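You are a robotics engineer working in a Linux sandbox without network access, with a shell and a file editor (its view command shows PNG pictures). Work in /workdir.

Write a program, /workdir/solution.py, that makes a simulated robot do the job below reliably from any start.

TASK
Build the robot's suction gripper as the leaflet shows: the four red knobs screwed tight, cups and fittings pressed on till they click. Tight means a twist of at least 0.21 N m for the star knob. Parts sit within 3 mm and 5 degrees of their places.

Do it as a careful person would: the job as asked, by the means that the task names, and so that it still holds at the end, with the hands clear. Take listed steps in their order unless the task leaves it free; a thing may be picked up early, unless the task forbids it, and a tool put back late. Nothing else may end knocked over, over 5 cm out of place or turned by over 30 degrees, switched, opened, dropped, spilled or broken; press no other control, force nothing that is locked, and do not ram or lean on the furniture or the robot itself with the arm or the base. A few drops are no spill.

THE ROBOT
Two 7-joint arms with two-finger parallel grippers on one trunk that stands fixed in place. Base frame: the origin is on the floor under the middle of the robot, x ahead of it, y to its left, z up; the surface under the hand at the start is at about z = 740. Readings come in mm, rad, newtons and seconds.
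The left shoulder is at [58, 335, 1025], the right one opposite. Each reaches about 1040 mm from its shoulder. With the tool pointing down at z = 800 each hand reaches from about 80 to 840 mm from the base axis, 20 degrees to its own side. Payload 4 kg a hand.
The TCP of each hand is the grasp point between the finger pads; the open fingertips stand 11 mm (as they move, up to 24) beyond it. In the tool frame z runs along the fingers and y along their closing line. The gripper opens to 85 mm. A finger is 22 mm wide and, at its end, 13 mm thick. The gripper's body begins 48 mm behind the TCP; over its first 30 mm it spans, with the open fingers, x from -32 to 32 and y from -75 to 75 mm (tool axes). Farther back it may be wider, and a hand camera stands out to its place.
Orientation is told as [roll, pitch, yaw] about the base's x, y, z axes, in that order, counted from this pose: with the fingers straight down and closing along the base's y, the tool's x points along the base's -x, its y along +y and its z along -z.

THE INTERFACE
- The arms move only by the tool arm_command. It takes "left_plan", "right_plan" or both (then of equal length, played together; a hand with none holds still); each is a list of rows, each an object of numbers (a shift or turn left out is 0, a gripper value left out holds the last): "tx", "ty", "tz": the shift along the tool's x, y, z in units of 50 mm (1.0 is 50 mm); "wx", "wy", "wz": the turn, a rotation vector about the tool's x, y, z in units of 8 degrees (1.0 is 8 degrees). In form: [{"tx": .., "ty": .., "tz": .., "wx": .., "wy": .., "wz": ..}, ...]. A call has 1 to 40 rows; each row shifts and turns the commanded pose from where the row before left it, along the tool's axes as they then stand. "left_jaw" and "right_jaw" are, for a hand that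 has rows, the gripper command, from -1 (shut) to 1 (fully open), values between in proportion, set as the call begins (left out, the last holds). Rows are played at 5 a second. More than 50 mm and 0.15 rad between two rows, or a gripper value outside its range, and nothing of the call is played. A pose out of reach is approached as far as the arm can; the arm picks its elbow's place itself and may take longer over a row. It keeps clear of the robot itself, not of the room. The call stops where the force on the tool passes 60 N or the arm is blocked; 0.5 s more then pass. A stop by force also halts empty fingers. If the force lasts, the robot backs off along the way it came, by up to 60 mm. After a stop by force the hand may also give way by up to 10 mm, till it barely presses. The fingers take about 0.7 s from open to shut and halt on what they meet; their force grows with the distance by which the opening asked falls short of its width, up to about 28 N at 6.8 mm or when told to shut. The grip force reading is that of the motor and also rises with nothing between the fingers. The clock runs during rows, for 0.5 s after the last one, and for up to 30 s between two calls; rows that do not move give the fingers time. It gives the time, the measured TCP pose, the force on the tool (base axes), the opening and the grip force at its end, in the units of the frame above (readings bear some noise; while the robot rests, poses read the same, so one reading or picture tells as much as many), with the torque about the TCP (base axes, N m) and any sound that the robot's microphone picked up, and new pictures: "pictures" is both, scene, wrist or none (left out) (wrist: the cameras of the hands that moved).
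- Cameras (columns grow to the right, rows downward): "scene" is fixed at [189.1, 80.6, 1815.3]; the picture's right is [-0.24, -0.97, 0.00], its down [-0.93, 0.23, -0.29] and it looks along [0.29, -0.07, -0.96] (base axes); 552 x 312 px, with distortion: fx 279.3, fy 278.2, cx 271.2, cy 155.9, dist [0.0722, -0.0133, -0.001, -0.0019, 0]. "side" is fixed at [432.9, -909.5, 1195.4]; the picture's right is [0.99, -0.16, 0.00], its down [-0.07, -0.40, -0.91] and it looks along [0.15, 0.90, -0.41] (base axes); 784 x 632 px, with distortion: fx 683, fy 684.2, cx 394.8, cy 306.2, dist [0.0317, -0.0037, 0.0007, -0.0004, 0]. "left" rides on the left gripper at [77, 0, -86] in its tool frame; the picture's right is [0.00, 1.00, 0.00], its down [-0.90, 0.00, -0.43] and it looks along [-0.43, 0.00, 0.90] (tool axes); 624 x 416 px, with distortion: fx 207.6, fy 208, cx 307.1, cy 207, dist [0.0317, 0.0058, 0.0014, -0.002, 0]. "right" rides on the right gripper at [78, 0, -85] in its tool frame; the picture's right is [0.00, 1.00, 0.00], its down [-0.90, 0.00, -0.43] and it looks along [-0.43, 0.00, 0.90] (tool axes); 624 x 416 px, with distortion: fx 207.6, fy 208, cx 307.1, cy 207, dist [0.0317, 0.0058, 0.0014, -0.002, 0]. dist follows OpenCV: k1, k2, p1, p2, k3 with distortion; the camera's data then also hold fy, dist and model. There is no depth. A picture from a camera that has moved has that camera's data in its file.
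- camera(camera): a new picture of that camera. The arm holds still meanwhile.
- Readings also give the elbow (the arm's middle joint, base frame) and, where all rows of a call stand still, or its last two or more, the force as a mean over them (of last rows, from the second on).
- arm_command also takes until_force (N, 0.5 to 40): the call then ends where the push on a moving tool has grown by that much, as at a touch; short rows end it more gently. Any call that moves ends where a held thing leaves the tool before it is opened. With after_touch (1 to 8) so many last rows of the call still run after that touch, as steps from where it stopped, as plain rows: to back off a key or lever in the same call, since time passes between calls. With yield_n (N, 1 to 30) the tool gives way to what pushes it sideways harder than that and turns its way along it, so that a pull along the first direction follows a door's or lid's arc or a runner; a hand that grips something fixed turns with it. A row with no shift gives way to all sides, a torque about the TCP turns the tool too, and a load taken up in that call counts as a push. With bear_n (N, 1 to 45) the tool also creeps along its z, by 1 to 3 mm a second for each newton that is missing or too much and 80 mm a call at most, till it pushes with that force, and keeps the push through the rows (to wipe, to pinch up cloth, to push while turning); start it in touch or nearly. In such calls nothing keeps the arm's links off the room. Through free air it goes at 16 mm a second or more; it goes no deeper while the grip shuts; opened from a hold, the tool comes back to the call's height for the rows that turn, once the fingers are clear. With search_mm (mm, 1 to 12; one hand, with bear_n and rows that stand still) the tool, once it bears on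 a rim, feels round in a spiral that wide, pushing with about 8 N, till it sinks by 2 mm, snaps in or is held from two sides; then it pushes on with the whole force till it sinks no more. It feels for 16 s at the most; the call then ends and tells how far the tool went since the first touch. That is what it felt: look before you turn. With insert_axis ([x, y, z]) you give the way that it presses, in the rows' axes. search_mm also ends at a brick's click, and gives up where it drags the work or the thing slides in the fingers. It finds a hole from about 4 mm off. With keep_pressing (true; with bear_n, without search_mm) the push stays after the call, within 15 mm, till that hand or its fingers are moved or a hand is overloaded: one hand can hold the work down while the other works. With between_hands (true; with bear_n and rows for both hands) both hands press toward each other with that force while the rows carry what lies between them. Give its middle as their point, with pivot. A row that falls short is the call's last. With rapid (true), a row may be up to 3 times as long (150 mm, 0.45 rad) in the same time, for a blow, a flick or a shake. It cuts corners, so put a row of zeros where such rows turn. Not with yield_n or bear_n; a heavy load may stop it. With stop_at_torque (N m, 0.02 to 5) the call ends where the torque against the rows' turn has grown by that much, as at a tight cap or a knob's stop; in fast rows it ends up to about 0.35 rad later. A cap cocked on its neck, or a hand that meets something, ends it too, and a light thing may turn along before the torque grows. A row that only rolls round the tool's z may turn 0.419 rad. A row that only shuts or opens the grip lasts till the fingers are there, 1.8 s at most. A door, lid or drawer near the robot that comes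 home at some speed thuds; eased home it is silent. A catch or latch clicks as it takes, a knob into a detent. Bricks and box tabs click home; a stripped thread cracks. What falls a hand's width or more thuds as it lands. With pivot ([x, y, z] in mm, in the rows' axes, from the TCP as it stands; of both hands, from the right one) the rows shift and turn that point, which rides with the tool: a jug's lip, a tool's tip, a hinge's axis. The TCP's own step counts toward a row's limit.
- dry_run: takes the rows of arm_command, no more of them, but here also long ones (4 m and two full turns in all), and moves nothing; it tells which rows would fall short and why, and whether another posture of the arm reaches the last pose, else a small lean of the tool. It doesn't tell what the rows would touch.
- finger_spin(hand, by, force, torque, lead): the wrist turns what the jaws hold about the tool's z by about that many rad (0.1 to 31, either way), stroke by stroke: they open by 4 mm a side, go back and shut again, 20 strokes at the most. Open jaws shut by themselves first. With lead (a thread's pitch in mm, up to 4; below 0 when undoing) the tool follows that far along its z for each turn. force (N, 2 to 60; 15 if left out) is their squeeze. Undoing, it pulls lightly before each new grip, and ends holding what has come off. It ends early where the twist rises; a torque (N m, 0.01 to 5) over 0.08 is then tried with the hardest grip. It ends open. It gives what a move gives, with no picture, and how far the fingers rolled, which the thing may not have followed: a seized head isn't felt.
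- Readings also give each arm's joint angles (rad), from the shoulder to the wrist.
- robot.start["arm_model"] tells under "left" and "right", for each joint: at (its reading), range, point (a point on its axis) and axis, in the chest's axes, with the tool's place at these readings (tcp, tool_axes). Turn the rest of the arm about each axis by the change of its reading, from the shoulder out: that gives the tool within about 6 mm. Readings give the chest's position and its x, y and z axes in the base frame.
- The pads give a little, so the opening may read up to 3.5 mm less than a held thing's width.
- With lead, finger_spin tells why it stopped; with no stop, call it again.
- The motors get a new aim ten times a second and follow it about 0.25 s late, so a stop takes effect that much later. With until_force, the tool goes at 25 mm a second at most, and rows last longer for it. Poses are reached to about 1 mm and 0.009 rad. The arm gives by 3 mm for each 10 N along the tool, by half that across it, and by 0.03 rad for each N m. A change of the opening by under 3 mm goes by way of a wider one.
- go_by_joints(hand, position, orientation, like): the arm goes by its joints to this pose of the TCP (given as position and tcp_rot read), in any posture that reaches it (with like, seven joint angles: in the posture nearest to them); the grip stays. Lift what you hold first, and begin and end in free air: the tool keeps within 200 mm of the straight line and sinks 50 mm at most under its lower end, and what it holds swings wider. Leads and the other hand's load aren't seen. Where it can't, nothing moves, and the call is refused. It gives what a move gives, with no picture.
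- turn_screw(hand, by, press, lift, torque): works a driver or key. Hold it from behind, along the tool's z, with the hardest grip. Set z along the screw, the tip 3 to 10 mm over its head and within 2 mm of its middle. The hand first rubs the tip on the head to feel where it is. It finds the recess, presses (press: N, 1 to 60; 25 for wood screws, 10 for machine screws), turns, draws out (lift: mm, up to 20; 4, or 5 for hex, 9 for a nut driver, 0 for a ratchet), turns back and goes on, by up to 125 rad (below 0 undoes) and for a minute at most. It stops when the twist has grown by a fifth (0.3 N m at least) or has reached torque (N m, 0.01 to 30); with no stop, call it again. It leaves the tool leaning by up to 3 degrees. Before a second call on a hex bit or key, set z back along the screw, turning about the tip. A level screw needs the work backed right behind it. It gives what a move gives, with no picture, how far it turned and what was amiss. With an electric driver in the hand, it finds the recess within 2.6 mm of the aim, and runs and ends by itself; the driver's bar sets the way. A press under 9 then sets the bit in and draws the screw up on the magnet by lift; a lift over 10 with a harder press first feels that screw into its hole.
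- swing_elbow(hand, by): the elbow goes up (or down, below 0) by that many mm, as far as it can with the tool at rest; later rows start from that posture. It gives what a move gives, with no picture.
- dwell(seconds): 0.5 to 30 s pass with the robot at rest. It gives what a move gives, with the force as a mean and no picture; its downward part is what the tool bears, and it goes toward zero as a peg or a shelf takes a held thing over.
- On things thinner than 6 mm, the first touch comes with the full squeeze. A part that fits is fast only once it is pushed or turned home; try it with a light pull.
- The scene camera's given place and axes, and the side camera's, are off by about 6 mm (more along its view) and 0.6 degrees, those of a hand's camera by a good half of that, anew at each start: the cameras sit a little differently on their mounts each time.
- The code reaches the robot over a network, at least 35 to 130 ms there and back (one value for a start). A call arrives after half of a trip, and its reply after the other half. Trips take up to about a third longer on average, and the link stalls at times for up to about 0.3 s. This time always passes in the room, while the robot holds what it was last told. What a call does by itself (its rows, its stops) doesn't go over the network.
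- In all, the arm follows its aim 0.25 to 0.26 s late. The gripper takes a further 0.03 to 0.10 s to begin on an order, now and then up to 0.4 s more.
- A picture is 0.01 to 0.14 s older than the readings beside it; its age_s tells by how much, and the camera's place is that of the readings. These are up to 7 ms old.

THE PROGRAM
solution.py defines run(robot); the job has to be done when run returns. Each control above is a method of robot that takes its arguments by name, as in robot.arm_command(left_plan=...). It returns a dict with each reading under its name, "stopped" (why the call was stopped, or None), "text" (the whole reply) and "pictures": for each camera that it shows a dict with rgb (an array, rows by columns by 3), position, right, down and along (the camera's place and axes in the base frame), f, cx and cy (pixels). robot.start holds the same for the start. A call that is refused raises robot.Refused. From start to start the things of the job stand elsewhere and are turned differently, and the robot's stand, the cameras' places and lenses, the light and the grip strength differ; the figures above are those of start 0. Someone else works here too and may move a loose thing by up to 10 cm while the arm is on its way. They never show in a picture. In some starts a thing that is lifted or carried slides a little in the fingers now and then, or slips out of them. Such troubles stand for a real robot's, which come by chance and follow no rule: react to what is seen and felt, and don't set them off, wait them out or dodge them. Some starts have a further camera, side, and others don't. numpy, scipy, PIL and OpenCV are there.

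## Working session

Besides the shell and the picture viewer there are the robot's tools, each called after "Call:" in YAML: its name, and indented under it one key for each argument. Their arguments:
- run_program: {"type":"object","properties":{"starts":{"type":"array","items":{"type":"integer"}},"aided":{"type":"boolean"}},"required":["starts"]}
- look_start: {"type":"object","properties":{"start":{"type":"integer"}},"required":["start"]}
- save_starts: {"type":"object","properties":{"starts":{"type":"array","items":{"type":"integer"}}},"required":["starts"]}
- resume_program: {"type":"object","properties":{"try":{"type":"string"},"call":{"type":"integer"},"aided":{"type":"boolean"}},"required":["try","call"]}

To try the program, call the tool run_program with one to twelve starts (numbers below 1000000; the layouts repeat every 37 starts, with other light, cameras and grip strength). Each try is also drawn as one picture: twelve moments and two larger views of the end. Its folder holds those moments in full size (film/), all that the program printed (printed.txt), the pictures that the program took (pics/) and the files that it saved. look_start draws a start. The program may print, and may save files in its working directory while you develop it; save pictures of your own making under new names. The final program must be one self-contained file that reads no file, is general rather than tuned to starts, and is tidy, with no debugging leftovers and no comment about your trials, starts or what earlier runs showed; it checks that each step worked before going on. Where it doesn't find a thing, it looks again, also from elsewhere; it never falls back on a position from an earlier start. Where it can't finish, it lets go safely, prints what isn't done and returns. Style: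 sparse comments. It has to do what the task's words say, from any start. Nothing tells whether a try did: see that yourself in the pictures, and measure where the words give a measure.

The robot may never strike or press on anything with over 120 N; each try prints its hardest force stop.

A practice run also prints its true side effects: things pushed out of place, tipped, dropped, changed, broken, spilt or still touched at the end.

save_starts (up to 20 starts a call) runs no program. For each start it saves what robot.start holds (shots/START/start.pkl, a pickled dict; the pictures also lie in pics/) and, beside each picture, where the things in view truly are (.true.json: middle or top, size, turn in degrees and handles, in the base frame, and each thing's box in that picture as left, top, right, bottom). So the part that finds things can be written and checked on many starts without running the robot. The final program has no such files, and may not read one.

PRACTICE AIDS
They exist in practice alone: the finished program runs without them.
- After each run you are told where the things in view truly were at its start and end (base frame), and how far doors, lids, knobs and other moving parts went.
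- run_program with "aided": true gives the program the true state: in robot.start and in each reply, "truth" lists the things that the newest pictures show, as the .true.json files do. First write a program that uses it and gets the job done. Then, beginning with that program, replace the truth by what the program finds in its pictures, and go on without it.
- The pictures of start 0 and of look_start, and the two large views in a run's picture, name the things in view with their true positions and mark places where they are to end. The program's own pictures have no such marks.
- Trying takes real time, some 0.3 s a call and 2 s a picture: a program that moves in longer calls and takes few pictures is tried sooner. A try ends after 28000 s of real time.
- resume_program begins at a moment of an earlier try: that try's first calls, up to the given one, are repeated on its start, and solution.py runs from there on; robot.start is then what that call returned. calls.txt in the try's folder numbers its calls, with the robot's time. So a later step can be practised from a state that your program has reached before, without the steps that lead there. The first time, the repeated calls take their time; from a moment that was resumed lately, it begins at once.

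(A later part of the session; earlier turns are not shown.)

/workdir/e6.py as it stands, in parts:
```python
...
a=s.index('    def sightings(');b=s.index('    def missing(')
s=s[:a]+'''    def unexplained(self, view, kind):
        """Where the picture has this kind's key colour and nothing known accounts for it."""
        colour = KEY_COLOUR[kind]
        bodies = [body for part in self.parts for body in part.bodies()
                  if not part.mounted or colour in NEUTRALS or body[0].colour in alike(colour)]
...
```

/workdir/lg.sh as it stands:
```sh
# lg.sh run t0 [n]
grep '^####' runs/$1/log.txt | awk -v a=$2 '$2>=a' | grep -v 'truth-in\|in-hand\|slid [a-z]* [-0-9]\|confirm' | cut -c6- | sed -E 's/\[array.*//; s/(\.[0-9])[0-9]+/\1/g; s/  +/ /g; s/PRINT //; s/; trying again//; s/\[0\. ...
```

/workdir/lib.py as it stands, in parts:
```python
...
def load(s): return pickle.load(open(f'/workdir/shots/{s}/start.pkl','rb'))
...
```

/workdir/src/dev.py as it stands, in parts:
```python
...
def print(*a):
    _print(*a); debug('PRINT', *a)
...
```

Call:
run_program:
  starts: [292,294,297,330,296,298,299,300,301,302,303,304]
  aided: true

```text
start 292: the program ran to its end; ended at 1466 s after 963 calls; force stops 0; side effects: none; picture: runs/041_start292/film.png
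truly, at the start (base frame, mm): gripper boom middle [669.0, -195.0, 755.0], turned -101.0 degrees; gripper boom middle [823.0, -110.0, 755.0], turned -38.0 degrees; gripper boom middle [803.0, -276.0, 755.0], turned -146.0 degrees; gripper boom middle [998.0, -343.0, 755.0], turned 129.0 degrees; star knob middle [658.0, -374.0, 750.0], turned 107.0 degrees; bellows cup middle [487.0, -680.0, 755.0], turned 23.0 degrees; star knob middle [657.0, -570.0, 750.0], turned 142.0 degrees; bellows cup middle [476.0, -358.0, 755.0], turned 101.0 degrees; star knob middle [423.0, -648.0, 750.0], turned 88.0 degrees; bellows cup middle [541.0, -749.0, 755.0], turned 101.0 degrees; star knob middle [557.0, -338.0, 750.0], turned -63.0 degrees; bellows cup middle [496.0, -803.0, 755.0], turned -137.0 degrees; vacuum filter middle [444.0, -556.0, 761.0], turned -57.0 degrees; vacuum ejector middle [444.0, -760.0, 760.0], turned 87.0 degrees; exhaust silencer middle [353.0, -409.0, 759.0], turned 18.0 degrees; panel sensor middle [331.0, -571.0, 763.0], turned -99.0 degrees
truly, at the end (base frame, mm): gripper boom middle [649.0, -466.0, 815.0], turned 0.0 degrees; gripper boom middle [425.0, -467.0, 815.0], turned -180.0 degrees; gripper boom middle [538.0, -355.0, 815.0], turned 90.0 degrees; gripper boom middle [538.0, -578.0, 815.0], turned -90.0 degrees; star knob middle [612.0, -467.0, 826.0], turned 153.0 degrees; bellows cup middle [538.0, -617.0, 836.0], turned 7.0 degrees; star knob middle [537.0, -542.0, 826.0], turned 143.0 degrees; bellows cup middle [688.0, -466.0, 836.0], turned 131.0 degrees; star knob middle [537.0, -392.0, 826.0], turned 99.0 degrees; bellows cup middle [538.0, -316.0, 836.0], turned 131.0 degrees; star knob middle [462.0, -467.0, 826.0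], turned 21.0 degrees; bellows cup middle [386.0, -467.0, 836.0], turned -107.0 degrees; vacuum filter middle [580.0, -509.0, 821.0], turned -57.0 degrees; vacuum ejector middle [537.0, -467.0, 821.0], turned -135.0 degrees; exhaust silencer middle [525.0, -479.0, 851.0], turned 19.0 degrees; panel sensor middle [495.0, -424.0, 824.0], turned -69.0 degrees
the boom is not as it was; trying again.
the knob slipped out of the fingers; trying again.
there is no place to look from; trying again.
there is no place to look from; trying again.
the arm cannot take any of the planned grips; trying again.
the arm cannot take any of the planned grips; trying again.
the arm cannot take any of the planned grips; trying again.
the arm cannot take any of the planned grips; trying again.
the filter slid in the fingers; trying again.
The gripper is built.
real 1460 sim 1466 cpu 132

start 294: the program ran to its end; ended at 1629 s after 747 calls; force stops 0; side effects: none; picture: runs/041_start294/film.png
truly, at the start (base frame, mm): gripper boom middle [477.0, -18.0, 755.0], turned 18.0 degrees; gripper boom middle [663.0, 267.0, 755.0], turned 19.0 degrees; gripper boom middle [478.0, 311.0, 755.0], turned 83.0 degrees; gripper boom middle [528.0, 127.0, 755.0], turned -14.0 degrees; star knob middle [512.0, 207.0, 750.0], turned -45.0 degrees; bellows cup middle [740.0, -376.0, 755.0], turned 151.0 degrees; star knob middle [422.0, -278.0, 750.0], turned 95.0 degrees; bellows cup middle [672.0, -288.0, 755.0], turned -50.0 degrees; star knob middle [605.0, 53.0, 750.0], turned 45.0 degrees; bellows cup middle [539.0, -288.0, 755.0], turned -139.0 degrees; star knob middle [665.0, 176.0, 750.0], turned 123.0 degrees; bellows cup middle [637.0, -426.0, 755.0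], turned 42.0 degrees; vacuum filter middle [655.0, -58.0, 761.0], turned -83.0 degrees; vacuum ejector middle [464.0, -448.0, 760.0], turned -40.0 degrees; exhaust silencer middle [629.0, -189.0, 759.0], turned 13.0 degrees; panel sensor middle [425.0, -341.0, 763.0], turned 6.0 degrees
truly, at the end (base frame, mm): gripper boom middle [639.0, -229.0, 815.0], turned -45.0 degrees; gripper boom middle [480.0, -230.0, 815.0], turned -135.0 degrees; gripper boom middle [481.0, -72.0, 815.0], turned 135.0 degrees; gripper boom middle [639.0, -71.0, 815.0], turned 45.0 degrees; star knob middle [507.0, -97.0, 826.0], turned -52.0 degrees; bellows cup middle [667.0, -257.0, 836.0], turned 166.0 degrees; star knob middle [613.0, -203.0, 826.0], turned 175.0 degrees; bellows cup middle [453.0, -257.0, 836.0], turned -35.0 degrees; star knob middle [613.0, -97.0, 826.0], turned 50.0 degrees; bellows cup middle [666.0, -43.0, 836.0], turned 161.0 degrees; star knob middle [507.0, -203.0, 826.0], turned 100.0 degrees; bellows cup middle [454.0, -44.0, 836.0], turned 87.0 degrees; vacuum filter middle [620.0, -150.0, 821.0], turned -75.0 degrees; vacuum ejector middle [560.0, -150.0, 821.0], turned -90.0 degrees; exhaust silencer middle [560.0, -168.0, 851.0], turned 19.0 degrees; panel sensor middle [500.0, -150.0, 824.0], turned 35.0 degrees
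the filter is not as it was; trying again.
the filter slipped out of the fingers; trying again.
the boom slipped out of the fingers; trying again.
the ejector is not as it was; trying again.
the silencer slid in the fingers; trying again.
The gripper is built.
real 1453 sim 1629 cpu 132

start 297: the program ran to its end; ended at 1286 s after 600 calls; force stops 0; side effects: none; picture: runs/041_start297/film.png
truly, at the start (base frame, mm): gripper boom middle [265.0, 697.0, 755.0], turned -101.0 degrees; gripper boom middle [399.0, 555.0, 755.0], turned 48.0 degrees; gripper boom middle [583.0, 592.0, 755.0], turned 169.0 degrees; gripper boom middle [473.0, 879.0, 755.0], turned 16.0 degrees; star knob middle [484.0, 707.0, 750.0], turned 33.0 degrees; bellows cup middle [277.0, 506.0, 755.0], turned -96.0 degrees; star knob middle [227.0, 575.0, 750.0], turned 147.0 degrees; bellows cup middle [428.0, 153.0, 755.0], turned -157.0 degrees; star knob middle [280.0, 422.0, 750.0], turned -50.0 degrees; bellows cup middle [368.0, 74.0, 755.0], turned 97.0 degrees; star knob middle [530.0, 537.0, 750.0], turned 157.0 degrees; bellows cup middle [594.0, 395.0, 755.0], turned 101.0 degrees; vacuum filter middle [314.0, -77.0, 761.0], turned -4.0 degrees; vacuum ejector middle [689.0, 121.0, 760.0], turned 179.0 degrees; exhaust silencer middle [497.0, 289.0, 759.0], turned -91.0 degrees; panel sensor middle [407.0, 291.0, 763.0], turned -10.0 degrees
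truly, at the end (base frame, mm): gripper boom middle [331.0, 478.0, 815.0], turned 135.0 degrees; gripper boom middle [489.0, 478.0, 815.0], turned 45.0 degrees; gripper boom middle [330.0, 320.0, 815.0], turned -135.0 degrees; gripper boom middle [489.0, 321.0, 815.0], turned -45.0 degrees; star knob middle [463.0, 453.0, 826.0], turned -7.0 degrees; bellows cup middle [303.0, 293.0, 836.0], turned -141.0 degrees; star knob middle [463.0, 347.0, 826.0], turned 95.0 degrees; bellows cup middle [516.0, 294.0, 836.0], turned -142.0 degrees; star knob middle [357.0, 347.0, 826.0], turned -24.0 degrees; bellows cup middle [304.0, 506.0, 836.0], turned 172.0 degrees; star knob middle [357.0, 453.0, 826.0], turned 173.0 degrees; bellows cup middle [517.0, 506.0, 836.0], turned 116.0 degrees; vacuum filter middle [470.0, 400.0, 821.0], turned 116.0 degrees; vacuum ejector middle [410.0, 400.0, 821.0], turned -90.0 degrees; exhaust silencer middle [410.0, 382.0, 851.0], turned -32.0 degrees; panel sensor middle [350.0, 400.0, 824.0], turned 96.0 degrees
The gripper is built.
real 1101 sim 1286 cpu 68

start 330: the program ran to its end; ended at 1679 s after 775 calls; force stops 0; side effects: none; picture: runs/041_start330/film.png
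truly, at the start (base frame, mm): gripper boom middle [437.0, 300.0, 755.0], turned 81.0 degrees; gripper boom middle [428.0, 130.0, 755.0], turned 13.0 degrees; gripper boom middle [586.0, 342.0, 755.0], turned 155.0 degrees; gripper boom middle [709.0, 206.0, 755.0], turned -154.0 degrees; star knob middle [338.0, 90.0, 750.0], turned 159.0 degrees; bellows cup middle [321.0, -114.0, 755.0], turned 127.0 degrees; star knob middle [529.0, 85.0, 750.0], turned -1.0 degrees; bellows cup middle [403.0, -385.0, 755.0], turned 90.0 degrees; star knob middle [509.0, 211.0, 750.0], turned -91.0 degrees; bellows cup middle [588.0, -303.0, 755.0], turned 28.0 degrees; star knob middle [634.0, 117.0, 750.0], turned -33.0 degrees; bellows cup middle [583.0, -74.0, 755.0], turned 6.0 degrees; vacuum filter middle [439.0, -303.0, 761.0], turned -131.0 degrees; vacuum ejector middle [455.0, -215.0, 760.0], turned 137.0 degrees; exhaust silencer middle [575.0, -7.0, 759.0], turned -151.0 degrees; panel sensor middle [568.0, -244.0, 763.0], turned 25.0 degrees
truly, at the end (base frame, mm): gripper boom middle [538.0, 29.0, 815.0], turned 45.0 degrees; gripper boom middle [539.0, -129.0, 815.0], turned -45.0 degrees; gripper boom middle [381.0, 28.0, 815.0], turned 136.0 degrees; gripper boom middle [380.0, -130.0, 815.0], turned -135.0 degrees; star knob middle [407.0, -103.0, 826.0], turned 35.0 degrees; bellows cup middle [353.0, 55.0, 836.0], turned -156.0 degrees; star knob middle [407.0, 3.0, 826.0], turned -17.0 degrees; bellows cup middle [353.0, -157.0, 836.0], turned 161.0 degrees; star knob middle [513.0, -103.0, 826.0], turned -148.0 degrees; bellows cup middle [567.0, -156.0, 836.0], turned 73.0 degrees; star knob middle [513.0, 3.0, 826.0], turned -19.0 degrees;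 bellows cup middle [566.0, 56.0, 836.0], turned -40.0 degrees; vacuum filter middle [520.0, -50.0, 821.0], turned -85.0 degrees; vacuum ejector middle [460.0, -50.0, 821.0], turned -90.0 degrees; exhaust silencer middle [460.0, -68.0, 851.0], turned -4.0 degrees; panel sensor middle [400.0, -50.0, 824.0], turned 41.0 degrees
the boom slipped out of the fingers; trying again.
the boom slid in the fingers; trying again.
the knob slipped out of the fingers; trying again.
the knob was not gripped; trying again.
the cup did not click; trying again.
the ejector slid in the fingers; trying again.
The gripper is built.
real 1545 sim 1679 cpu 136

start 296: the program ran to its end; ended at 1232 s after 560 calls; force stops 0; side effects: none; picture: runs/041_start296/film.png
truly, at the start (base frame, mm): gripper boom middle [399.0, 351.0, 755.0], turned 82.0 degrees; gripper boom middle [451.0, 294.0, 755.0], turned -91.0 degrees; gripper boom middle [552.0, 300.0, 755.0], turned -139.0 degrees; gripper boom middle [669.0, 246.0, 755.0], turned -48.0 degrees; star knob middle [459.0, 135.0, 750.0], turned -123.0 degrees; bellows cup middle [510.0, -376.0, 755.0], turned 62.0 degrees; star knob middle [623.0, 20.0, 750.0], turned -128.0 degrees; bellows cup middle [490.0, -166.0, 755.0], turned -5.0 degrees; star knob middle [561.0, 422.0, 750.0], turned -8.0 degrees; bellows cup middle [664.0, -78.0, 755.0], turned -81.0 degrees; star knob middle [639.0, 138.0, 750.0], turned 114.0 degrees; bellows cup middle [586.0, -134.0, 755.0], turned 2.0 degrees; vacuum filter middle [718.0, -283.0, 761.0], turned -155.0 degrees; vacuum ejector middle [405.0, -87.0, 760.0], turned -37.0 degrees; exhaust silencer middle [451.0, -454.0, 759.0], turned 62.0 degrees; panel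 sensor middle [440.0, -269.0, 763.0], turned -15.0 degrees
truly, at the end (base frame, mm): gripper boom middle [431.0, -80.0, 815.0], turned -135.0 degrees; gripper boom middle [431.0, 79.0, 815.0], turned 135.0 degrees; gripper boom middle [589.0, -79.0, 815.0], turned -45.0 degrees; gripper boom middle [589.0, 79.0, 815.0], turned 45.0 degrees; star knob middle [563.0, -53.0, 826.0], turned -152.0 degrees; bellows cup middle [403.0, -108.0, 836.0], turned 108.0 degrees; star knob middle [457.0, -53.0, 826.0], turned 81.0 degrees; bellows cup middle [404.0, 106.0, 836.0], turned 26.0 degrees; star knob middle [457.0, 53.0, 826.0], turned -65.0 degrees; bellows cup middle [617.0, 107.0, 836.0], turned -65.0 degrees; star knob middle [563.0, 53.0, 826.0], turned 117.0 degrees; bellows cup middle [617.0, -106.0, 836.0], turned -27.0 degrees; vacuum filter middle [570.0, 0.0, 821.0], turned -109.0 degrees; vacuum ejector middle [510.0, 0.0, 821.0], turned -90.0 degrees; exhaust silencer middle [510.0, -18.0, 851.0], turned 124.0 degrees; panel sensor middle [450.0, 0.0, 824.0], turned 15.0 degrees
The gripper is built.
real 1073 sim 1232 cpu 75

start 298: the program ran to its end; ended at 1566 s after 745 calls; force stops 0; side effects: none; picture: runs/041_start298/film.png
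truly, at the start (base frame, mm): gripper boom middle [428.0, 82.0, 755.0], turned -131.0 degrees; gripper boom middle [720.0, 273.0, 755.0], turned 84.0 degrees; gripper boom middle [576.0, 269.0, 755.0], turned -112.0 degrees; gripper boom middle [733.0, 17.0, 755.0], turned 55.0 degrees; bellows cup middle [737.0, -470.0, 755.0], turned 42.0 degrees; star knob middle [445.0, -29.0, 750.0], turned -90.0 degrees; bellows cup middle [615.0, -484.0, 755.0], turned 158.0 degrees; star knob middle [641.0, 30.0, 750.0], turned 20.0 degrees; bellows cup middle [650.0, -374.0, 755.0], turned 136.0 degrees; star knob middle [455.0, -101.0, 750.0], turned -23.0 degrees; bellows cup middle [742.0, -234.0, 755.0], turned 90.0 degrees; vacuum filter middle [737.0, -355.0, 761.0], turned 98.0 degrees; vacuum ejector middle [465.0, -248.0, 760.0], turned 70.0 degrees; exhaust silencer middle [695.0, -281.0, 759.0], turned -25.0 degrees; panel sensor middle [592.0, -430.0, 763.0], turned -171.0 degrees
truly, at the end (base frame, mm): gripper boom middle [482.0, -179.0, 815.0], turned -134.0 degrees; gripper boom middle [639.0, -179.0, 815.0], turned -45.0 degrees; gripper boom middle [481.0, -21.0, 815.0], turned 135.0 degrees; gripper boom middle [639.0, -21.0, 815.0], turned 45.0 degrees; star knob middle [613.0, -153.0, 826.0], turned 127.0 degrees; bellows cup middle [453.0, 7.0, 836.0], turned 88.0 degrees; star knob middle [507.0, -47.0, 826.0], turned -95.0 degrees; bellows cup middle [454.0, -207.0, 836.0], turned -116.0 degrees; star knob middle [613.0, -47.0, 826.0], turned -10.0 degrees; bellows cup middle [667.0, -206.0, 836.0], turned 151.0 degrees; star knob middle [507.0, -153.0, 826.0], turned 8.0 degrees; bellows cup middle [667.0, 7.0, 836.0], turned 106.0 degrees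; vacuum filter middle [620.0, -100.0, 821.0], turned 159.0 degrees; vacuum ejector middle [560.0, -100.0, 821.0], turned -90.0 degrees; exhaust silencer middle [560.0, -118.0, 851.0], turned 20.0 degrees; panel sensor middle [500.0, -100.0, 824.0], turned -125.0 degrees
the knob is not as it was; trying again.
the boom slipped out of the fingers; trying again.
the cup slipped out of the fingers; trying again.
the cup slid in the fingers; trying again.
The gripper is built.
real 1380 sim 1566 cpu 125

start 299: the program ran to its end; ended at 1264 s after 591 calls; force stops 0; side effects: none; picture: runs/041_start299/film.png
truly, at the start (base frame, mm): gripper boom middle [377.0, 395.0, 755.0], turned 50.0 degrees; gripper boom middle [456.0, 227.0, 755.0], turned -154.0 degrees; gripper boom middle [479.0, 499.0, 755.0], turned 26.0 degrees; gripper boom middle [556.0, 359.0, 755.0], turned 169.0 degrees; star knob middle [628.0, 98.0, 750.0], turned 179.0 degrees; bellows cup middle [457.0, -74.0, 755.0], turned -145.0 degrees; star knob middle [365.0, 193.0, 750.0], turned -103.0 degrees; bellows cup middle [528.0, -246.0, 755.0], turned -136.0 degrees; star knob middle [383.0, 142.0, 750.0], turned -66.0 degrees; bellows cup middle [660.0, -16.0, 755.0], turned 171.0 degrees; star knob middle [628.0, 457.0, 750.0], turned 142.0 degrees; bellows cup middle [670.0, -338.0, 755.0], turned 73.0 degrees; vacuum filter middle [603.0, -299.0, 761.0], turned 47.0 degrees; vacuum ejector middle [467.0, -158.0, 760.0], turned 172.0 degrees; exhaust silencer middle [620.0, -171.0, 759.0], turned -3.0 degrees; panel sensor middle [634.0, -73.0, 763.0], turned 166.0 degrees
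truly, at the end (base frame, mm): gripper boom middle [589.0, -29.0, 815.0], turned -45.0 degrees; gripper boom middle [588.0, 129.0, 815.0], turned 45.0 degrees; gripper boom middle [432.0, -29.0, 815.0], turned -135.0 degrees; gripper boom middle [431.0, 128.0, 815.0], turned 135.0 degrees; star knob middle [457.0, -3.0, 826.0], turned 166.0 degrees; bellows cup middle [617.0, -56.0, 836.0], turned 170.0 degrees; star knob middle [563.0, 103.0, 826.0], turned -95.0 degrees; bellows cup middle [403.0, 156.0, 836.0], turned -90.0 degrees; star knob middle [457.0, 103.0, 826.0], turned -69.0 degrees; bellows cup middle [616.0, 157.0, 836.0], turned 140.0 degrees; star knob middle [563.0, -3.0, 826.0], turned 112.0 degrees; bellows cup middle [404.0, -57.0, 836.0], turned 103.0 degrees; vacuum filter middle [570.0, 50.0, 821.0], turned 93.0 degrees; vacuum ejector middle [510.0, 50.0, 821.0], turned -89.0 degrees; exhaust silencer middle [510.0, 32.0, 851.0], turned 12.0 degrees; panel sensor middle [450.0, 50.0, 824.0], turned -164.0 degrees
the ejector slid in the fingers; trying again.
The gripper is built.
real 1110 sim 1264 cpu 81

start 300: the program ran to its end; ended at 1626 s after 731 calls; force stops 0; side effects: none; picture: runs/041_start300/film.png
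truly, at the start (base frame, mm): gripper boom middle [577.0, 127.0, 755.0], turned 141.0 degrees; gripper boom middle [789.0, -14.0, 755.0], turned -92.0 degrees; gripper boom middle [657.0, 244.0, 755.0], turned 148.0 degrees; gripper boom middle [747.0, 107.0, 755.0], turned 11.0 degrees; star knob middle [705.0, -8.0, 750.0], turned -169.0 degrees; bellows cup middle [710.0, -455.0, 755.0], turned 3.0 degrees; star knob middle [468.0, -16.0, 750.0], turned 178.0 degrees; bellows cup middle [480.0, -415.0, 755.0], turned -151.0 degrees; star knob middle [518.0, -34.0, 750.0], turned 147.0 degrees; bellows cup middle [638.0, -359.0, 755.0], turned 114.0 degrees; star knob middle [716.0, -63.0, 750.0], turned -75.0 degrees; bellows cup middle [690.0, -294.0, 755.0], turned -78.0 degrees; vacuum filter middle [554.0, -305.0, 761.0], turned -71.0 degrees; vacuum ejector middle [537.0, -559.0, 760.0], turned -91.0 degrees; exhaust silencer middle [474.0, -111.0, 759.0], turned 99.0 degrees; panel sensor middle [734.0, -195.0, 763.0], turned 132.0 degrees
truly, at the end (base frame, mm): gripper boom middle [689.0, 29.0, 815.0], turned 45.0 degrees; gripper boom middle [690.0, -130.0, 815.0], turned -45.0 degrees; gripper boom middle [531.0, 28.0, 815.0], turned 135.0 degrees; gripper boom middle [532.0, -129.0, 815.0], turned -135.0 degrees; star knob middle [557.0, -103.0, 826.0], turned -133.0 degrees; bellows cup middle [504.0, -157.0, 836.0], turned 33.0 degrees; star knob middle [663.0, 3.0, 826.0], turned -138.0 degrees; bellows cup middle [503.0, 56.0, 836.0], turned -106.0 degrees; star knob middle [557.0, 3.0, 826.0], turned 178.0 degrees; bellows cup middle [717.0, -158.0, 836.0], turned 144.0 degrees; star knob middle [663.0, -103.0, 826.0], turned -72.0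 degrees; bellows cup middle [716.0, 56.0, 836.0], turned -63.0 degrees; vacuum filter middle [670.0, -50.0, 821.0], turned -19.0 degrees; vacuum ejector middle [610.0, -50.0, 821.0], turned -90.0 degrees; exhaust silencer middle [610.0, -68.0, 851.0], turned 156.0 degrees; panel sensor middle [550.0, -50.0, 824.0], turned 179.0 degrees
the boom slipped out of the fingers; trying again.
the silencer is not as it was; trying again.
The gripper is built.
real 1537 sim 1626 cpu 190

start 301: the program ran to its end; ended at 1350 s after 623 calls; force stops 0; side effects: none; picture: runs/041_start301/film.png
truly, at the start (base frame, mm): gripper boom middle [274.0, 313.0, 755.0], turned 87.0 degrees; gripper boom middle [390.0, 331.0, 755.0], turned -36.0 degrees; gripper boom middle [416.0, 191.0, 755.0], turned 47.0 degrees; gripper boom middle [647.0, 257.0, 755.0], turned 50.0 degrees; star knob middle [264.0, 46.0, 750.0], turned 4.0 degrees; bellows cup middle [521.0, -170.0, 755.0], turned -134.0 degrees; star knob middle [301.0, 134.0, 750.0], turned -37.0 degrees; bellows cup middle [269.0, -236.0, 755.0], turned -26.0 degrees; star knob middle [310.0, -67.0, 750.0], turned -10.0 degrees; bellows cup middle [533.0, 9.0, 755.0], turned 133.0 degrees; star knob middle [533.0, 75.0, 750.0], turned -171.0 degrees; bellows cup middle [486.0, -79.0, 755.0], turned 177.0 degrees; vacuum filter middle [372.0, -349.0, 761.0], turned -46.0 degrees; vacuum ejector middle [362.0, -148.0, 760.0], turned 169.0 degrees; exhaust silencer middle [247.0, -83.0, 759.0], turned -128.0 degrees; panel sensor middle [554.0, -393.0, 763.0], turned 23.0 degrees
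truly, at the end (base frame, mm): gripper boom middle [331.0, 79.0, 815.0], turned 135.0 degrees; gripper boom middle [331.0, -79.0, 815.0], turned -134.0 degrees; gripper boom middle [489.0, 79.0, 815.0], turned 45.0 degrees; gripper boom middle [490.0, -79.0, 815.0], turned -45.0 degrees; star knob middle [463.0, 53.0, 826.0], turned 18.0 degrees; bellows cup middle [518.0, -107.0, 836.0], turned -134.0 degrees; star knob middle [357.0, 53.0, 826.0], turned -70.0 degrees; bellows cup middle [303.0, 107.0, 836.0], turned 9.0 degrees; star knob middle [463.0, -53.0, 826.0], turned -23.0 degrees; bellows cup middle [516.0, 107.0, 836.0], turned 103.0 degrees; star knob middle [357.0, -53.0, 826.0], turned 156.0 degrees; bellows cup middle [304.0, -107.0, 836.0], turned -137.0 degrees; vacuum filter middle [470.0, 0.0, 821.0], turned 15.0 degrees; vacuum ejector middle [410.0, 0.0, 821.0], turned -90.0 degrees; exhaust silencer middle [410.0, -18.0, 851.0], turned -102.0 degrees; panel sensor middle [350.0, 0.0, 824.0], turned 69.0 degrees
the ejector slid in the fingers; trying again.
The gripper is built.
real 1232 sim 1350 cpu 85

start 302: the program ran to its end; ended at 1180 s after 537 calls; force stops 0; side effects: none; picture: runs/041_start302/film.png
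truly, at the start (base frame, mm): gripper boom middle [400.0, 280.0, 755.0], turned 139.0 degrees; gripper boom middle [368.0, 69.0, 755.0], turned 50.0 degrees; gripper boom middle [642.0, 172.0, 755.0], turned -73.0 degrees; gripper boom middle [706.0, 397.0, 755.0], turned 39.0 degrees; star knob middle [538.0, 302.0, 750.0], turned 77.0 degrees; bellows cup middle [477.0, -204.0, 755.0], turned 17.0 degrees; star knob middle [381.0, -37.0, 750.0], turned 70.0 degrees; bellows cup middle [571.0, -386.0, 755.0], turned 45.0 degrees; star knob middle [713.0, 187.0, 750.0], turned -62.0 degrees; bellows cup middle [554.0, -149.0, 755.0], turned 43.0 degrees; star knob middle [528.0, 354.0, 750.0], turned -37.0 degrees; bellows cup middle [466.0, -85.0, 755.0], turned 34.0 degrees; vacuum filter middle [685.0, -10.0, 761.0], turned 139.0 degrees; vacuum ejector middle [720.0, -142.0, 760.0], turned -46.0 degrees; exhaust silencer middle [401.0, -312.0, 759.0], turned -91.0 degrees; panel sensor middle [481.0, -312.0, 763.0], turned -126.0 degrees
truly, at the end (base frame, mm): gripper boom middle [431.0, 78.0, 815.0], turned 135.0 degrees; gripper boom middle [589.0, -79.0, 815.0], turned -45.0 degrees; gripper boom middle [589.0, 79.0, 815.0], turned 45.0 degrees; gripper boom middle [432.0, -79.0, 815.0], turned -135.0 degrees; star knob middle [457.0, 53.0, 826.0], turned 48.0 degrees; bellows cup middle [617.0, -107.0, 836.0], turned 17.0 degrees; star knob middle [563.0, -53.0, 826.0], turned 128.0 degrees; bellows cup middle [403.0, 106.0, 836.0], turned 105.0 degrees; star knob middle [563.0, 53.0, 826.0], turned -48.0 degrees; bellows cup middle [616.0, 106.0, 836.0], turned 103.0 degrees; star knob middle [457.0, -53.0, 826.0], turned -68.0 degrees; bellows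 cup middle [404.0, -107.0, 836.0], turned 34.0 degrees; vacuum filter middle [570.0, 0.0, 821.0], turned 169.0 degrees; vacuum ejector middle [510.0, 0.0, 821.0], turned -90.0 degrees; exhaust silencer middle [510.0, -18.0, 851.0], turned -56.0 degrees; panel sensor middle [450.0, 0.0, 824.0], turned -96.0 degrees
the ejector is not as it was; trying again.
The gripper is built.
real 1031 sim 1180 cpu 74

start 303: the program ran to its end; ended at 1428 s after 649 calls; force stops 0; side effects: none; picture: runs/041_start303/film.png
truly, at the start (base frame, mm): gripper boom middle [808.0, 334.0, 755.0], turned 49.0 degrees; gripper boom middle [717.0, 311.0, 755.0], turned 106.0 degrees; gripper boom middle [485.0, 267.0, 755.0], turned 176.0 degrees; gripper boom middle [743.0, 169.0, 755.0], turned -133.0 degrees; star knob middle [461.0, 199.0, 750.0], turned 173.0 degrees; bellows cup middle [747.0, -60.0, 755.0], turned 171.0 degrees; star knob middle [484.0, -25.0, 750.0], turned 136.0 degrees; bellows cup middle [584.0, -327.0, 755.0], turned -159.0 degrees; star knob middle [598.0, -128.0, 750.0], turned 96.0 degrees; bellows cup middle [703.0, -397.0, 755.0], turned -126.0 degrees; star knob middle [731.0, 25.0, 750.0], turned 86.0 degrees; bellows cup middle [462.0, -339.0, 755.0], turned 89.0 degrees; vacuum filter middle [679.0, -195.0, 761.0], turned 69.0 degrees; vacuum ejector middle [497.0, -204.0, 760.0], turned -151.0 degrees; exhaust silencer middle [613.0, -212.0, 759.0], turned 96.0 degrees; panel sensor middle [608.0, -268.0, 763.0], turned -152.0 degrees
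truly, at the end (base frame, mm): gripper boom middle [530.0, -79.0, 815.0], turned -136.0 degrees; gripper boom middle [690.0, -80.0, 815.0], turned -45.0 degrees; gripper boom middle [531.0, 79.0, 815.0], turned 135.0 degrees; gripper boom middle [689.0, 79.0, 815.0], turned 45.0 degrees; star knob middle [557.0, 53.0, 826.0], turned 145.0 degrees; bellows cup middle [504.0, 106.0, 836.0], turned -144.0 degrees; star knob middle [663.0, -53.0, 826.0], turned 92.0 degrees; bellows cup middle [716.0, 106.0, 836.0], turned 6.0 degrees; star knob middle [663.0, 53.0, 826.0], turned -125.0 degrees; bellows cup middle [503.0, -106.0, 836.0], turned -56.0 degrees; star knob middle [557.0, -53.0, 826.0], turned 52.0 degrees; bellows cup middle [717.0, -108.0, 836.0], turned 119.0 degrees; vacuum filter middle [670.0, 0.0, 821.0], turned 146.0 degrees; vacuum ejector middle [610.0, 0.0, 821.0], turned -90.0 degrees; exhaust silencer middle [610.0, -18.0, 851.0], turned 97.0 degrees; panel sensor middle [550.0, 0.0, 824.0], turned -122.0 degrees
the cup slid in the fingers; trying again.
the cup slipped out of the fingers; trying again.
the filter slid in the fingers; trying again.
The gripper is built.
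real 1227 sim 1428 cpu 92

start 304: the program ran to its end; ended at 1307 s after 583 calls; force stops 0; side effects: none; picture: runs/041_start304/film.png
truly, at the start (base frame, mm): gripper boom middle [494.0, 301.0, 755.0], turned 48.0 degrees; gripper boom middle [634.0, 319.0, 755.0], turned 3.0 degrees; gripper boom middle [732.0, 231.0, 755.0], turned -123.0 degrees; gripper boom middle [705.0, 427.0, 755.0], turned -51.0 degrees; star knob middle [474.0, -5.0, 750.0], turned 26.0 degrees; bellows cup middle [442.0, -201.0, 755.0], turned -158.0 degrees; star knob middle [602.0, 206.0, 750.0], turned 176.0 degrees; bellows cup middle [683.0, -470.0, 755.0], turned -145.0 degrees; star knob middle [396.0, 189.0, 750.0], turned -81.0 degrees; bellows cup middle [592.0, -221.0, 755.0], turned 23.0 degrees; star knob middle [558.0, 136.0, 750.0], turned 49.0 degrees; bellows cup middle [435.0, -115.0, 755.0], turned 172.0 degrees; vacuum filter middle [681.0, -372.0, 761.0], turned 30.0 degrees; vacuum ejector middle [409.0, -337.0, 760.0], turned -163.0 degrees; exhaust silencer middle [626.0, -126.0, 759.0], turned 135.0 degrees; panel sensor middle [536.0, -354.0, 763.0], turned -83.0 degrees
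truly, at the end (base frame, mm): gripper boom middle [481.0, 79.0, 815.0], turned 135.0 degrees; gripper boom middle [639.0, -80.0, 815.0], turned -45.0 degrees; gripper boom middle [640.0, 80.0, 815.0], turned 45.0 degrees; gripper boom middle [481.0, -79.0, 815.0], turned -135.0 degrees; star knob middle [507.0, -53.0, 826.0], turned -66.0 degrees; bellows cup middle [667.0, -107.0, 836.0], turned -157.0 degrees; star knob middle [613.0, -53.0, 826.0], turned 171.0 degrees; bellows cup middle [454.0, 107.0, 836.0], turned -85.0 degrees; star knob middle [507.0, 53.0, 826.0], turned -134.0 degrees; bellows cup middle [667.0, 107.0, 836.0], turned -171.0 degrees; star knob middle [613.0, 53.0, 826.0], turned 3.0 degrees; bellows cup middle [454.0, -106.0, 836.0], turned -158.0 degrees; vacuum filter middle [620.0, 0.0, 821.0], turned 90.0 degrees; vacuum ejector middle [560.0, 0.0, 821.0], turned -90.0 degrees; exhaust silencer middle [560.0, -18.0, 851.0], turned 124.0 degrees; panel sensor middle [500.0, 0.0, 824.0], turned -37.0 degrees
the cup was not gripped; trying again.
The gripper is built.
real 1131 sim 1307 cpu 91
```

```bash
cd /workdir; sh lg.sh 041_start292 100 30; grep -n "PRINT" runs/041_start292/log.txt | cut -c1-100; grep '^    |' runs/041_start292/log.txt | grep -v 'every row' | sed -E 's/[0-9]+(\.[0-9]+)?/N/g' | cut -c1-200 | sort | uniq -c | sort -rn | head -12
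```

```text
102 found boom [-25.8 541.0 9.4] 0.3
120 settle boom 5974.6 4061.1 6039.6 [0. 0. 1.] [-0.0 0.0 1.] 
120 > boom [240.3 415.1 9.4] blocked 4
147 pick boom right cost 8.4 lean 50 
175 > boom [53.9 323.0 9.4] blocked 3
184 pick boom right cost 1.5 lean 0 
206 > knob [-76.7 104.3 10.] blocked 2
210 pick knob right cost 1.4 lean 20 [19.3 5.1 0.]
227 forget knob [-77.5 104.6 10.]
227 knob slipped out of the fingers.
230 REFUSED go_by_joints was refused: it found no way there; nothing moved
243 found knob [112.5 193.8 12.2] 0.4
247 there is no place to look from.
253 there is no place to look from.
260 REFUSED go_by_joints was refused: it found no way there; nothing moved
275 settle knob 2074.0 2074.0 2121.0 [0.3 0.7 0.6] [0.3 0.6 0.6] 
275 > knob [111.3 193.3 12.2] blocked 2
286 pick knob right cost 2.2 lean 22 
321 settle knob 2997.3 2939.0 3060.1 [0. 0. 1.] [-0.0 0.0 1.] 
321 > boom [-26.7 539.7 9.4] blocked 1
321 arm cannot take any of the planned grips.
321 > boom [-26.7 539.7 9.4] blocked 1
321 arm cannot take any of the planned grips.
352 > boom [-26.7 539.7 9.4] blocked 1
358 pick boom right cost 3.2 lean 40 
398 settle boom 8607.6 5636.9 8629.3 [0. 0. 1.] [-0. 0.0 1.] 
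398 > boom [-98.0 284.1 9.4] blocked 0
398 arm cannot take any of the planned grips.
398 > boom [-98.0 284.1 9.4] blocked 0
398 arm cannot take any of the planned grips.
35:#### 93 PRINT forget boom [-48.98 454.56   9.4 ]
36:#### 93 PRINT the boom is not as it was; trying again.
41:#### 102 PRINT found boom [-25.84 541.04   9.4 ] 0.30
120:#### 227 PRINT forget knob [-77.5  104.68  10.  ]
121:#### 227 PRINT the knob slipped out of the fingers; trying again.
124:#### 230 PRINT REFUSED go_by_joints was refused: it found no way there; nothing moved
131:#### 243 PRINT found knob [112.58 193.88  12.2 ] 0.42
180:#### 247 PRINT there is no place to look from; trying again.
229:#### 253 PRINT there is no place to look from; trying again.
232:#### 260 PRINT REFUSED go_by_joints was refused: it found no way there; nothing moved
357:#### 321 PRINT the arm cannot take any of the planned grips; trying again.
422:#### 321 PRINT the arm cannot take any of the planned grips; trying again.
496:#### 398 PRINT the arm cannot take any of the planned grips; trying again.
525:#### 398 PRINT the arm cannot take any of the planned grips; trying again.
1057:#### 1314 PRINT the filter slid in the fingers; trying again.
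1215:#### 1466 PRINT The gripper is built.
1216:#### 1466 PRINT real 1460 sim 1466 cpu 132
     74     | right hand would fall short: row N, N, N, N, N, N (row N: joint N at its end (N is at the shoulder); short by N mm and N rad; another posture of the arm reaches the last pose)
     54     | right hand would fall short: row N, N, N, N, N, N, N, N, N, N, N, N (row N: joint N, N at its end (N is at the shoulder); short by N mm and N rad; another posture of the arm reaches the last pos
     40     | right hand would fall short: row N, N, N, N, N (row N: joint N at its end (N is at the shoulder); short by N mm and N rad; another posture of the arm reaches the last pose)
     38     | right hand would fall short: row N, N, N, N, N, N, N (row N: joint N at its end (N is at the shoulder); short by N mm and N rad; another posture of the arm reaches the last pose)
     30     | stopped in row N (right hand): the force on the tool changed by as much as was asked; the commanded pose now lies on the row's line, as far along as the tool got
     30     | right hand would fall short: row N, N, N, N (row N: joint N at its end (N is at the shoulder); short by N mm and N rad; another posture of the arm reaches the last pose)
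     26     | right hand would fall short: row N, N, N, N, N, N, N, N (row N: joint N at its end (N is at the shoulder); short by N mm and N rad; another posture of the arm reaches the last pose)
     16     | right hand would fall short: row N, N, N, N, N, N, N, N, N (row N: joint N at its end (N is at the shoulder); short by N mm and N rad; another posture of the arm reaches the last pose)
      8     | heard: snap
      5     | right hand would fall short: row N, N, N, N, N, N, N, N, N, N (row N: joint N at its end (N is at the shoulder); short by N mm and N rad; another posture of the arm reaches the last pose)
      5     | right hand would fall short: row N, N, N, N (row N: joint N, N at its end (N is at the shoulder); short by N mm and N rad; another posture of the arm reaches the last pose)
      4     | strokes: N
```

```bash
cd /workdir; awk '$1+0>=195 && $1+0<=440 && $1!="####" && $1!="|"' runs/041_start292/log.txt | sed -E 's/ F\[.*Tz[^ ]*//; s/\{[^}]*\}//; s/, /,/g' | awk 'NR%2==0' | cut -c1-150 | head -50; grep -m3 -A0 'would fall short' runs/041_start292/log.txt | cut -c1-250;  grep 'would fall short' runs/041_start292/log.txt | sed -E 's/.*(joint [0-9, ]+) at its end.*/\1/' | cut -c1-30 | sort | uniq -c; python - <<'E'
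import pickle,glob
f=glob.glob('shots/*/start.pkl')[0]
s=pickle.load(open(f,'rb'))
import numpy as np
print(np.round(s['arm_model']['right']['range'],2))
E
```

```text
197.0 arm_co r n2  p[719.5,-322.6,796.2] r[0.0,0.002,-2.622] w22.0 j[0.2,1.1,0.7,0.9,2.5,-1.3,-2.3] v23
200.6 arm_co r n7  p[719.2,-324.3,772.0] r[-0.002,0.002,-2.622] w22.0 j[0.2,1.2,0.7,0.9,2.5,-1.2,-2.3] v24
204.1 arm_co r n3  p[719.3,-323.8,801.4] r[-0.002,0.002,-2.622] w32.2 j[0.2,1.1,0.7,0.9,2.5,-1.3,-2.3] v24
205.8 arm_co r n2  p[718.8,-324.7,825.5] r[-0.002,0.002,-2.622] w32.2 j[0.2,1.1,0.7,0.9,2.5,-1.3,-2.3] v24
211.3 arm_co r n1  p[572.0,-315.3,837.3] r[0.001,-0.349,-2.135] w36.9 j[0.6,1.0,0.8,1.3,2.8,-1.3,-1.9] v25
213.9 arm_co r n1  p[569.8,-317.8,822.2] r[0.002,-0.351,-2.134] w36.9 j[0.6,1.0,0.8,1.4,2.7,-1.2,-1.9] v26
217.6 arm_co r n1  p[560.1,-332.0,776.1] r[0.002,-0.349,-2.136] w28.3 j[0.6,1.0,0.8,1.4,2.7,-1.1,-1.9] v26
219.5 arm_co r n1  p[559.8,-332.2,778.0] r[0.002,-0.349,-2.136] w28.3 j[0.6,1.0,0.8,1.4,2.7,-1.1,-1.9] v27
222.3 arm_co r n2  p[579.9,-326.9,798.5] r[0.004,-0.349,-2.135] w28.3 j[0.6,1.0,0.8,1.3,2.7,-1.2,-1.9] v27
226.6 arm_co r n1  p[761.4,-399.3,800.2] r[-0.004,-0.349,-1.573] w37.0 j[0.2,1.3,0.9,0.6,2.7,-1.4,-1.4] v27
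233.1 arm_co r n6  p[385.7,-633.7,1151.1] r[0.002,-0.004,-2.754] w37.0 j[-0.1,0.5,1.2,1.2,2.7,-1.8,-1.6] v27
240.1 arm_co r n12  p[594.5,-392.3,867.4] r[0.035,-0.049,-1.905] w37.0 j[0.4,0.8,0.8,1.5,2.5,-1.1,-1.3] v27
242.9 arm_co r n2  p[594.4,-391.4,867.8] r[0.035,-0.049,-1.906] w84.5 j[0.4,0.8,0.8,1.5,2.5,-1.1,-1.3] v27
247.1 arm_co r n2  p[744.8,-374.5,832.7] r[0.003,0.004,-2.944] w84.5 j[0.2,1.2,1.0,0.7,2.3,-1.5,-2.6] v28
252.8 arm_co r n2  p[753.6,-381.9,827.6] r[-0.002,-0.005,-3.119] w84.5 j[0.1,1.2,1.0,0.6,2.2,-1.5,-2.8] v29
263.0 arm_co r n6  p[383.1,-632.1,1150.1] r[0.001,0.003,-2.752] w84.5 j[-0.1,0.4,1.2,1.2,2.7,-1.8,-1.6] v30
269.6 arm_co r n14  p[710.5,-440.0,838.1] r[0.0,0.0,2.77] w84.5 j[0.2,1.2,1.1,0.9,2.2,-1.5,-2.9] v30
274.0 arm_co r n11  p[687.1,-386.5,816.8] r[0.002,0.0,-2.112] w84.5 j[0.3,1.1,0.9,1.1,2.4,-1.3,-1.6] v31
286.2 arm_co r n11  p[717.4,-417.8,834.8] r[-0.086,0.363,-3.115] w84.5 j[0.3,1.0,0.9,1.4,2.0,-1.0,-2.1] v32
288.4 arm_co r n2  p[717.6,-417.4,835.1] r[-0.086,0.365,-3.115] w37.4 j[0.3,1.0,0.9,1.4,2.0,-1.0,-2.1] v32
292.4 arm_co r n5  p[739.9,-411.7,774.5] r[-0.119,0.366,-3.1] w37.4 j[0.2,1.1,0.8,1.3,1.9,-1.0,-2.1] v33
294.5 arm_co r n2  p[739.9,-411.8,774.5] r[-0.119,0.368,-3.1] w28.3 j[0.2,1.1,0.8,1.3,1.9,-1.0,-2.1] v33
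301.2 arm_co r n18  p[759.6,-396.1,798.1] r[0.0,-0.524,-1.569] w28.3 j[0.4,1.4,1.1,0.6,2.6,-1.4,-1.5] v34
304.4 arm_co r n3  p[760.2,-396.1,785.9] r[0.0,-0.524,-1.569] w28.3 j[0.4,1.4,1.1,0.6,2.6,-1.4,-1.5] v35
307.1 arm_co r n1  p[759.9,-396.4,774.4] r[0.0,-0.524,-1.569] w37.7 j[0.4,1.4,1.1,0.6,2.6,-1.4,-1.5] v35
309.6 arm_co r n1  p[759.9,-369.3,821.9] r[0.0,-0.525,-1.569] w37.7 j[0.4,1.4,1.1,0.5,2.6,-1.5,-1.5] v35
314.4 arm_co r n12  p[739.2,-375.2,811.4] r[0.009,-0.019,-2.531] w37.7 j[0.2,1.2,1.0,0.7,2.2,-1.5,-2.1] v36
316.5 arm_co r n2  p[739.7,-375.6,810.5] r[0.011,-0.019,-2.529] w85.0 j[0.2,1.2,1.0,0.7,2.2,-1.5,-2.1] v36
321.3 arm_co r n2  p[715.6,-497.4,784.5] r[-0.016,-0.016,2.71] w85.0 j[0.0,1.3,1.1,0.8,2.1,-1.5,-2.9] v37
351.6 go_by_ r n0  p[384.4,-632.9,1091.6] r[0.004,0.0,-2.744] w85.0 j[-1.5,0.7,-1.4,1.3,0.7,1.7,0.6] v38
359.9 arm_co r n1  p[809.7,-41.9,823.6] r[-0.007,0.697,2.885] w29.4 j[0.3,1.2,-0.6,1.0,1.4,0.9,-1.5] v38
362.0 arm_co r n1  p[815.1,-42.9,809.6] r[0.002,0.7,2.892] w29.4 j[0.3,1.2,-0.6,0.9,1.4,0.9,-1.5] v39
365.9 arm_co r n1  p[845.5,-51.3,770.9] r[0.004,0.7,2.89] w21.9 j[0.3,1.3,-0.5,0.8,1.4,0.9,-1.4] v39
368.4 arm_co r n2  p[846.3,-52.3,790.3] r[0.004,0.698,2.89] w21.9 j[0.3,1.3,-0.6,0.8,1.3,0.9,-1.4] v40
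380.2 arm_co r n2  p[264.0,-812.5,795.4] r[-0.009,0.696,3.133] w21.9 j[-1.9,0.9,-0.5,1.7,2.6,-0.6,-1.2] v40
383.5 arm_co r n7  p[264.2,-814.7,770.9] r[0.003,0.7,3.14] w21.9 j[-1.9,1.0,-0.5,1.7,2.6,-0.6,-1.1] v41
386.3 arm_co r n3  p[244.8,-813.9,794.0] r[0.003,0.7,3.14] w29.7 j[-1.9,0.9,-0.5,1.7,2.6,-0.6,-1.1] v41
388.0 arm_co r n2  p[228.7,-814.5,812.6] r[0.003,0.7,3.14] w29.7 j[-1.9,0.9,-0.5,1.7,2.6,-0.7,-1.1] v41
393.0 arm_co r n1  p[288.2,-799.2,821.3] r[0.035,-0.077,2.45] w85.3 j[-0.8,0.8,0.6,1.5,2.7,-1.0,-2.4] v42
397.2 arm_co r n8  p[240.9,-865.8,811.1] r[-0.134,-0.419,1.868] w85.3 j[-1.1,1.2,0.6,0.7,2.5,-1.8,-2.9] v43
418.0 arm_co r n17  p[384.4,-633.5,1089.9] r[-0.004,-0.004,-2.751] w85.3 j[-0.5,0.3,0.4,1.3,3.0,-1.5,-1.9] v44
    | right hand would fall short: row 2, 3, 4, 5 (row 2: joint 7 at its end (1 is at the shoulder); short by 3.0 mm and 0.07 rad; another posture of the arm reaches the last pose)
    | right hand would fall short: row 3, 4, 5, 6, 7 (row 3: joint 7 at its end (1 is at the shoulder); short by 3.0 mm and 0.07 rad; another posture of the arm reaches the last pose)
    | right hand would fall short: row 5, 6, 7, 8 (row 5: joint 7 at its end (1 is at the shoulder); short by 32.0 mm and 0.209 rad; another posture of the arm reaches the last pose)
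     65 joint 6, 7
    232 joint 7
[[-3.05  3.05]
 [-2.2   2.2 ]
 [-3.05  3.05]
 [ 0.03  2.53]
 [-3.05  3.05]
 [-2.04  2.04]
 [-3.05  3.05]]
```

```bash
cd /workdir; for r in runs/03[6-9]_* runs/041_*; do n=$(grep -c 'would fall short' $r/log.txt 2>/dev/null); g=$(grep -c 'go_by_' $r/log.txt); [ "$n" -gt 5 ] && echo $r $n $g; done; grep -l 'go_by_joints was refused' runs/*/log.txt
```

```text
runs/036_start29 7 0
runs/037_start177 7 0
runs/037_start181 42 1
runs/038_start227 7 0
runs/041_start292 297 4
runs/041_start292/log.txt
```

```bash
cd /workdir; cat > solution.py <<'E'
def run(robot):
    s = robot.start
    print({k: s[k] for k in s if k.startswith("left_") and "joint" not in k}, s.get("stopped"))
    r = robot.arm_command(left_plan=[{}, {}], pictures="both")
    print(r["left_grip_width"], r["left_position"], r["left_tcp_rot"], r["left_contact_force"])
    print([t for t in r.get("truth", []) if "ejector" in t["name"]])
E
```

```text
(no output)
```

Call:
resume_program:
  try: "040_start294"
  call: 940
  aided: true

```text
start 294: the program ran to its end; ended at 1899 s after 1 calls; force stops 0; side effects: none; picture: runs/042_start294/film.png
truly, at the start (base frame, mm): gripper boom middle [477.0, -18.0, 755.0], turned 18.0 degrees; gripper boom middle [663.0, 267.0, 755.0], turned 19.0 degrees; gripper boom middle [478.0, 311.0, 755.0], turned 83.0 degrees; gripper boom middle [528.0, 127.0, 755.0], turned -14.0 degrees; star knob middle [512.0, 207.0, 750.0], turned -45.0 degrees; bellows cup middle [740.0, -376.0, 755.0], turned 151.0 degrees; star knob middle [422.0, -278.0, 750.0], turned 95.0 degrees; bellows cup middle [672.0, -288.0, 755.0], turned -50.0 degrees; star knob middle [605.0, 53.0, 750.0], turned 45.0 degrees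; bellows cup middle [539.0, -288.0, 755.0], turned -139.0 degrees; star knob middle [665.0, 176.0, 750.0], turned 123.0 degrees; bellows cup middle [637.0, -426.0, 755.0], turned 42.0 degrees; vacuum filter middle [655.0, -58.0, 761.0], turned -83.0 degrees; vacuum ejector middle [464.0, -448.0, 760.0], turned -40.0 degrees; exhaust silencer middle [629.0, -189.0, 759.0], turned 13.0 degrees; panel sensor middle [425.0, -341.0, 763.0], turned 6.0 degrees
truly, at the end (base frame, mm): gripper boom middle [522.0, -598.0, 755.0], turned -60.0 degrees; gripper boom middle [639.0, -71.0, 815.0], turned 45.0 degrees; gripper boom middle [481.0, -71.0, 815.0], turned 134.0 degrees; gripper boom middle [532.0, 135.0, 755.0], turned -16.0 degrees; star knob middle [512.0, 207.0, 750.0], turned -45.0 degrees; bellows cup middle [740.0, -376.0, 755.0], turned 151.0 degrees; star knob middle [422.0, -278.0, 750.0], turned 95.0 degrees; bellows cup middle [550.0, -401.0, 755.0], turned -50.0 degrees; star knob middle [613.0, -97.0, 826.0], turned -169.0 degrees; bellows cup middle [539.0, -288.0, 755.0], turned -139.0 degrees; star knob middle [665.0, 176.0, 750.0], turned 123.0 degrees; bellows cup middle [637.0, -426.0, 755.0], turned 42.0 degrees; vacuum filter middle [500.0, 77.0, 761.0], turned -72.0 degrees; vacuum ejector middle [464.0, -448.0, 760.0], turned -40.0 degrees; exhaust silencer middle [687.0, -175.0, 759.0], turned 3.0 degrees; panel sensor middle [425.0, -341.0, 763.0], turned 6.0 degrees
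{'left_position': [107.6, 602.4, 913.8], 'left_tcp_rot': [0.377, 0.023, -0.454], 'left_contact_force': [-0.8, -1.2, -0.4], 'left_mean force': [0.12, -0.24, -0.13], 'left_torque': [0.03, -0.01, -0.03], 'left_grip_width': 0.1, 'left_grasp_force': 18.2, 'left_elbow': [-151.7, 690.4, 1079.6]} None
0.1 [107.6, 602.4, 913.8] [0.377, 0.023, -0.454] [-0.8, -0.6, 0.5]
[{'name': 'vacuum ejector', 'centre': [464.0, -448.0, 760.0], 'size': [60.0, 24.0, 41.0], 'yaw': -40.0, 'tilt': 0, 'foot_top_z': [740.0, 781.0]}]
```

```bash
cd /workdir; cp final_a.py solution.py; cat > crop.py <<'E'
import sys,cv2,glob,json,numpy as np
r=sys.argv[1]; P=np.array(eval(sys.argv[2]),float); out=[]
for n in sys.argv[3:]:
    f=glob.glob(f'runs/{r}/pics/{int(n):03d}_*.png')[0]; im=cv2.imread(f); c=json.load(open(f[:-4]+'.json'))
    d=P-np.array(c['position']); z=d@np.array(c['along']); u=c['cx']+c['f']*(d@np.array(c['right']))/z; v=c['cy']+c['f']*(d@np.array(c['down']))/z
    h=c['f']*65/z
    M=np.array([[h/125,0,u-h],[0,h/125,v-h]]); im=cv2.warpAffine(im,M,(250,250),flags=cv2.INTER_CUBIC|cv2.WARP_INVERSE_MAP)
    cv2.putText(im,f.split('/')[-1][:-4],(5,20),0,.6,(0,0,255),2); out.append(im)
while len(out)%6: out.append(out[0]*0)
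cv2.imwrite('v/a.png',np.vstack([np.hstack(out[k:k+6]) for k in range(0,len(out),6)]))
E
python crop.py 040_start294 "(530,-155,812)" 912 920 933 952 967 987 1002 1012 1015 1021 1029 1033 1039 1049 1056 1064 1071 1081 1084 1091 1095 1099 1105 1109
```

```text
(no output)
```

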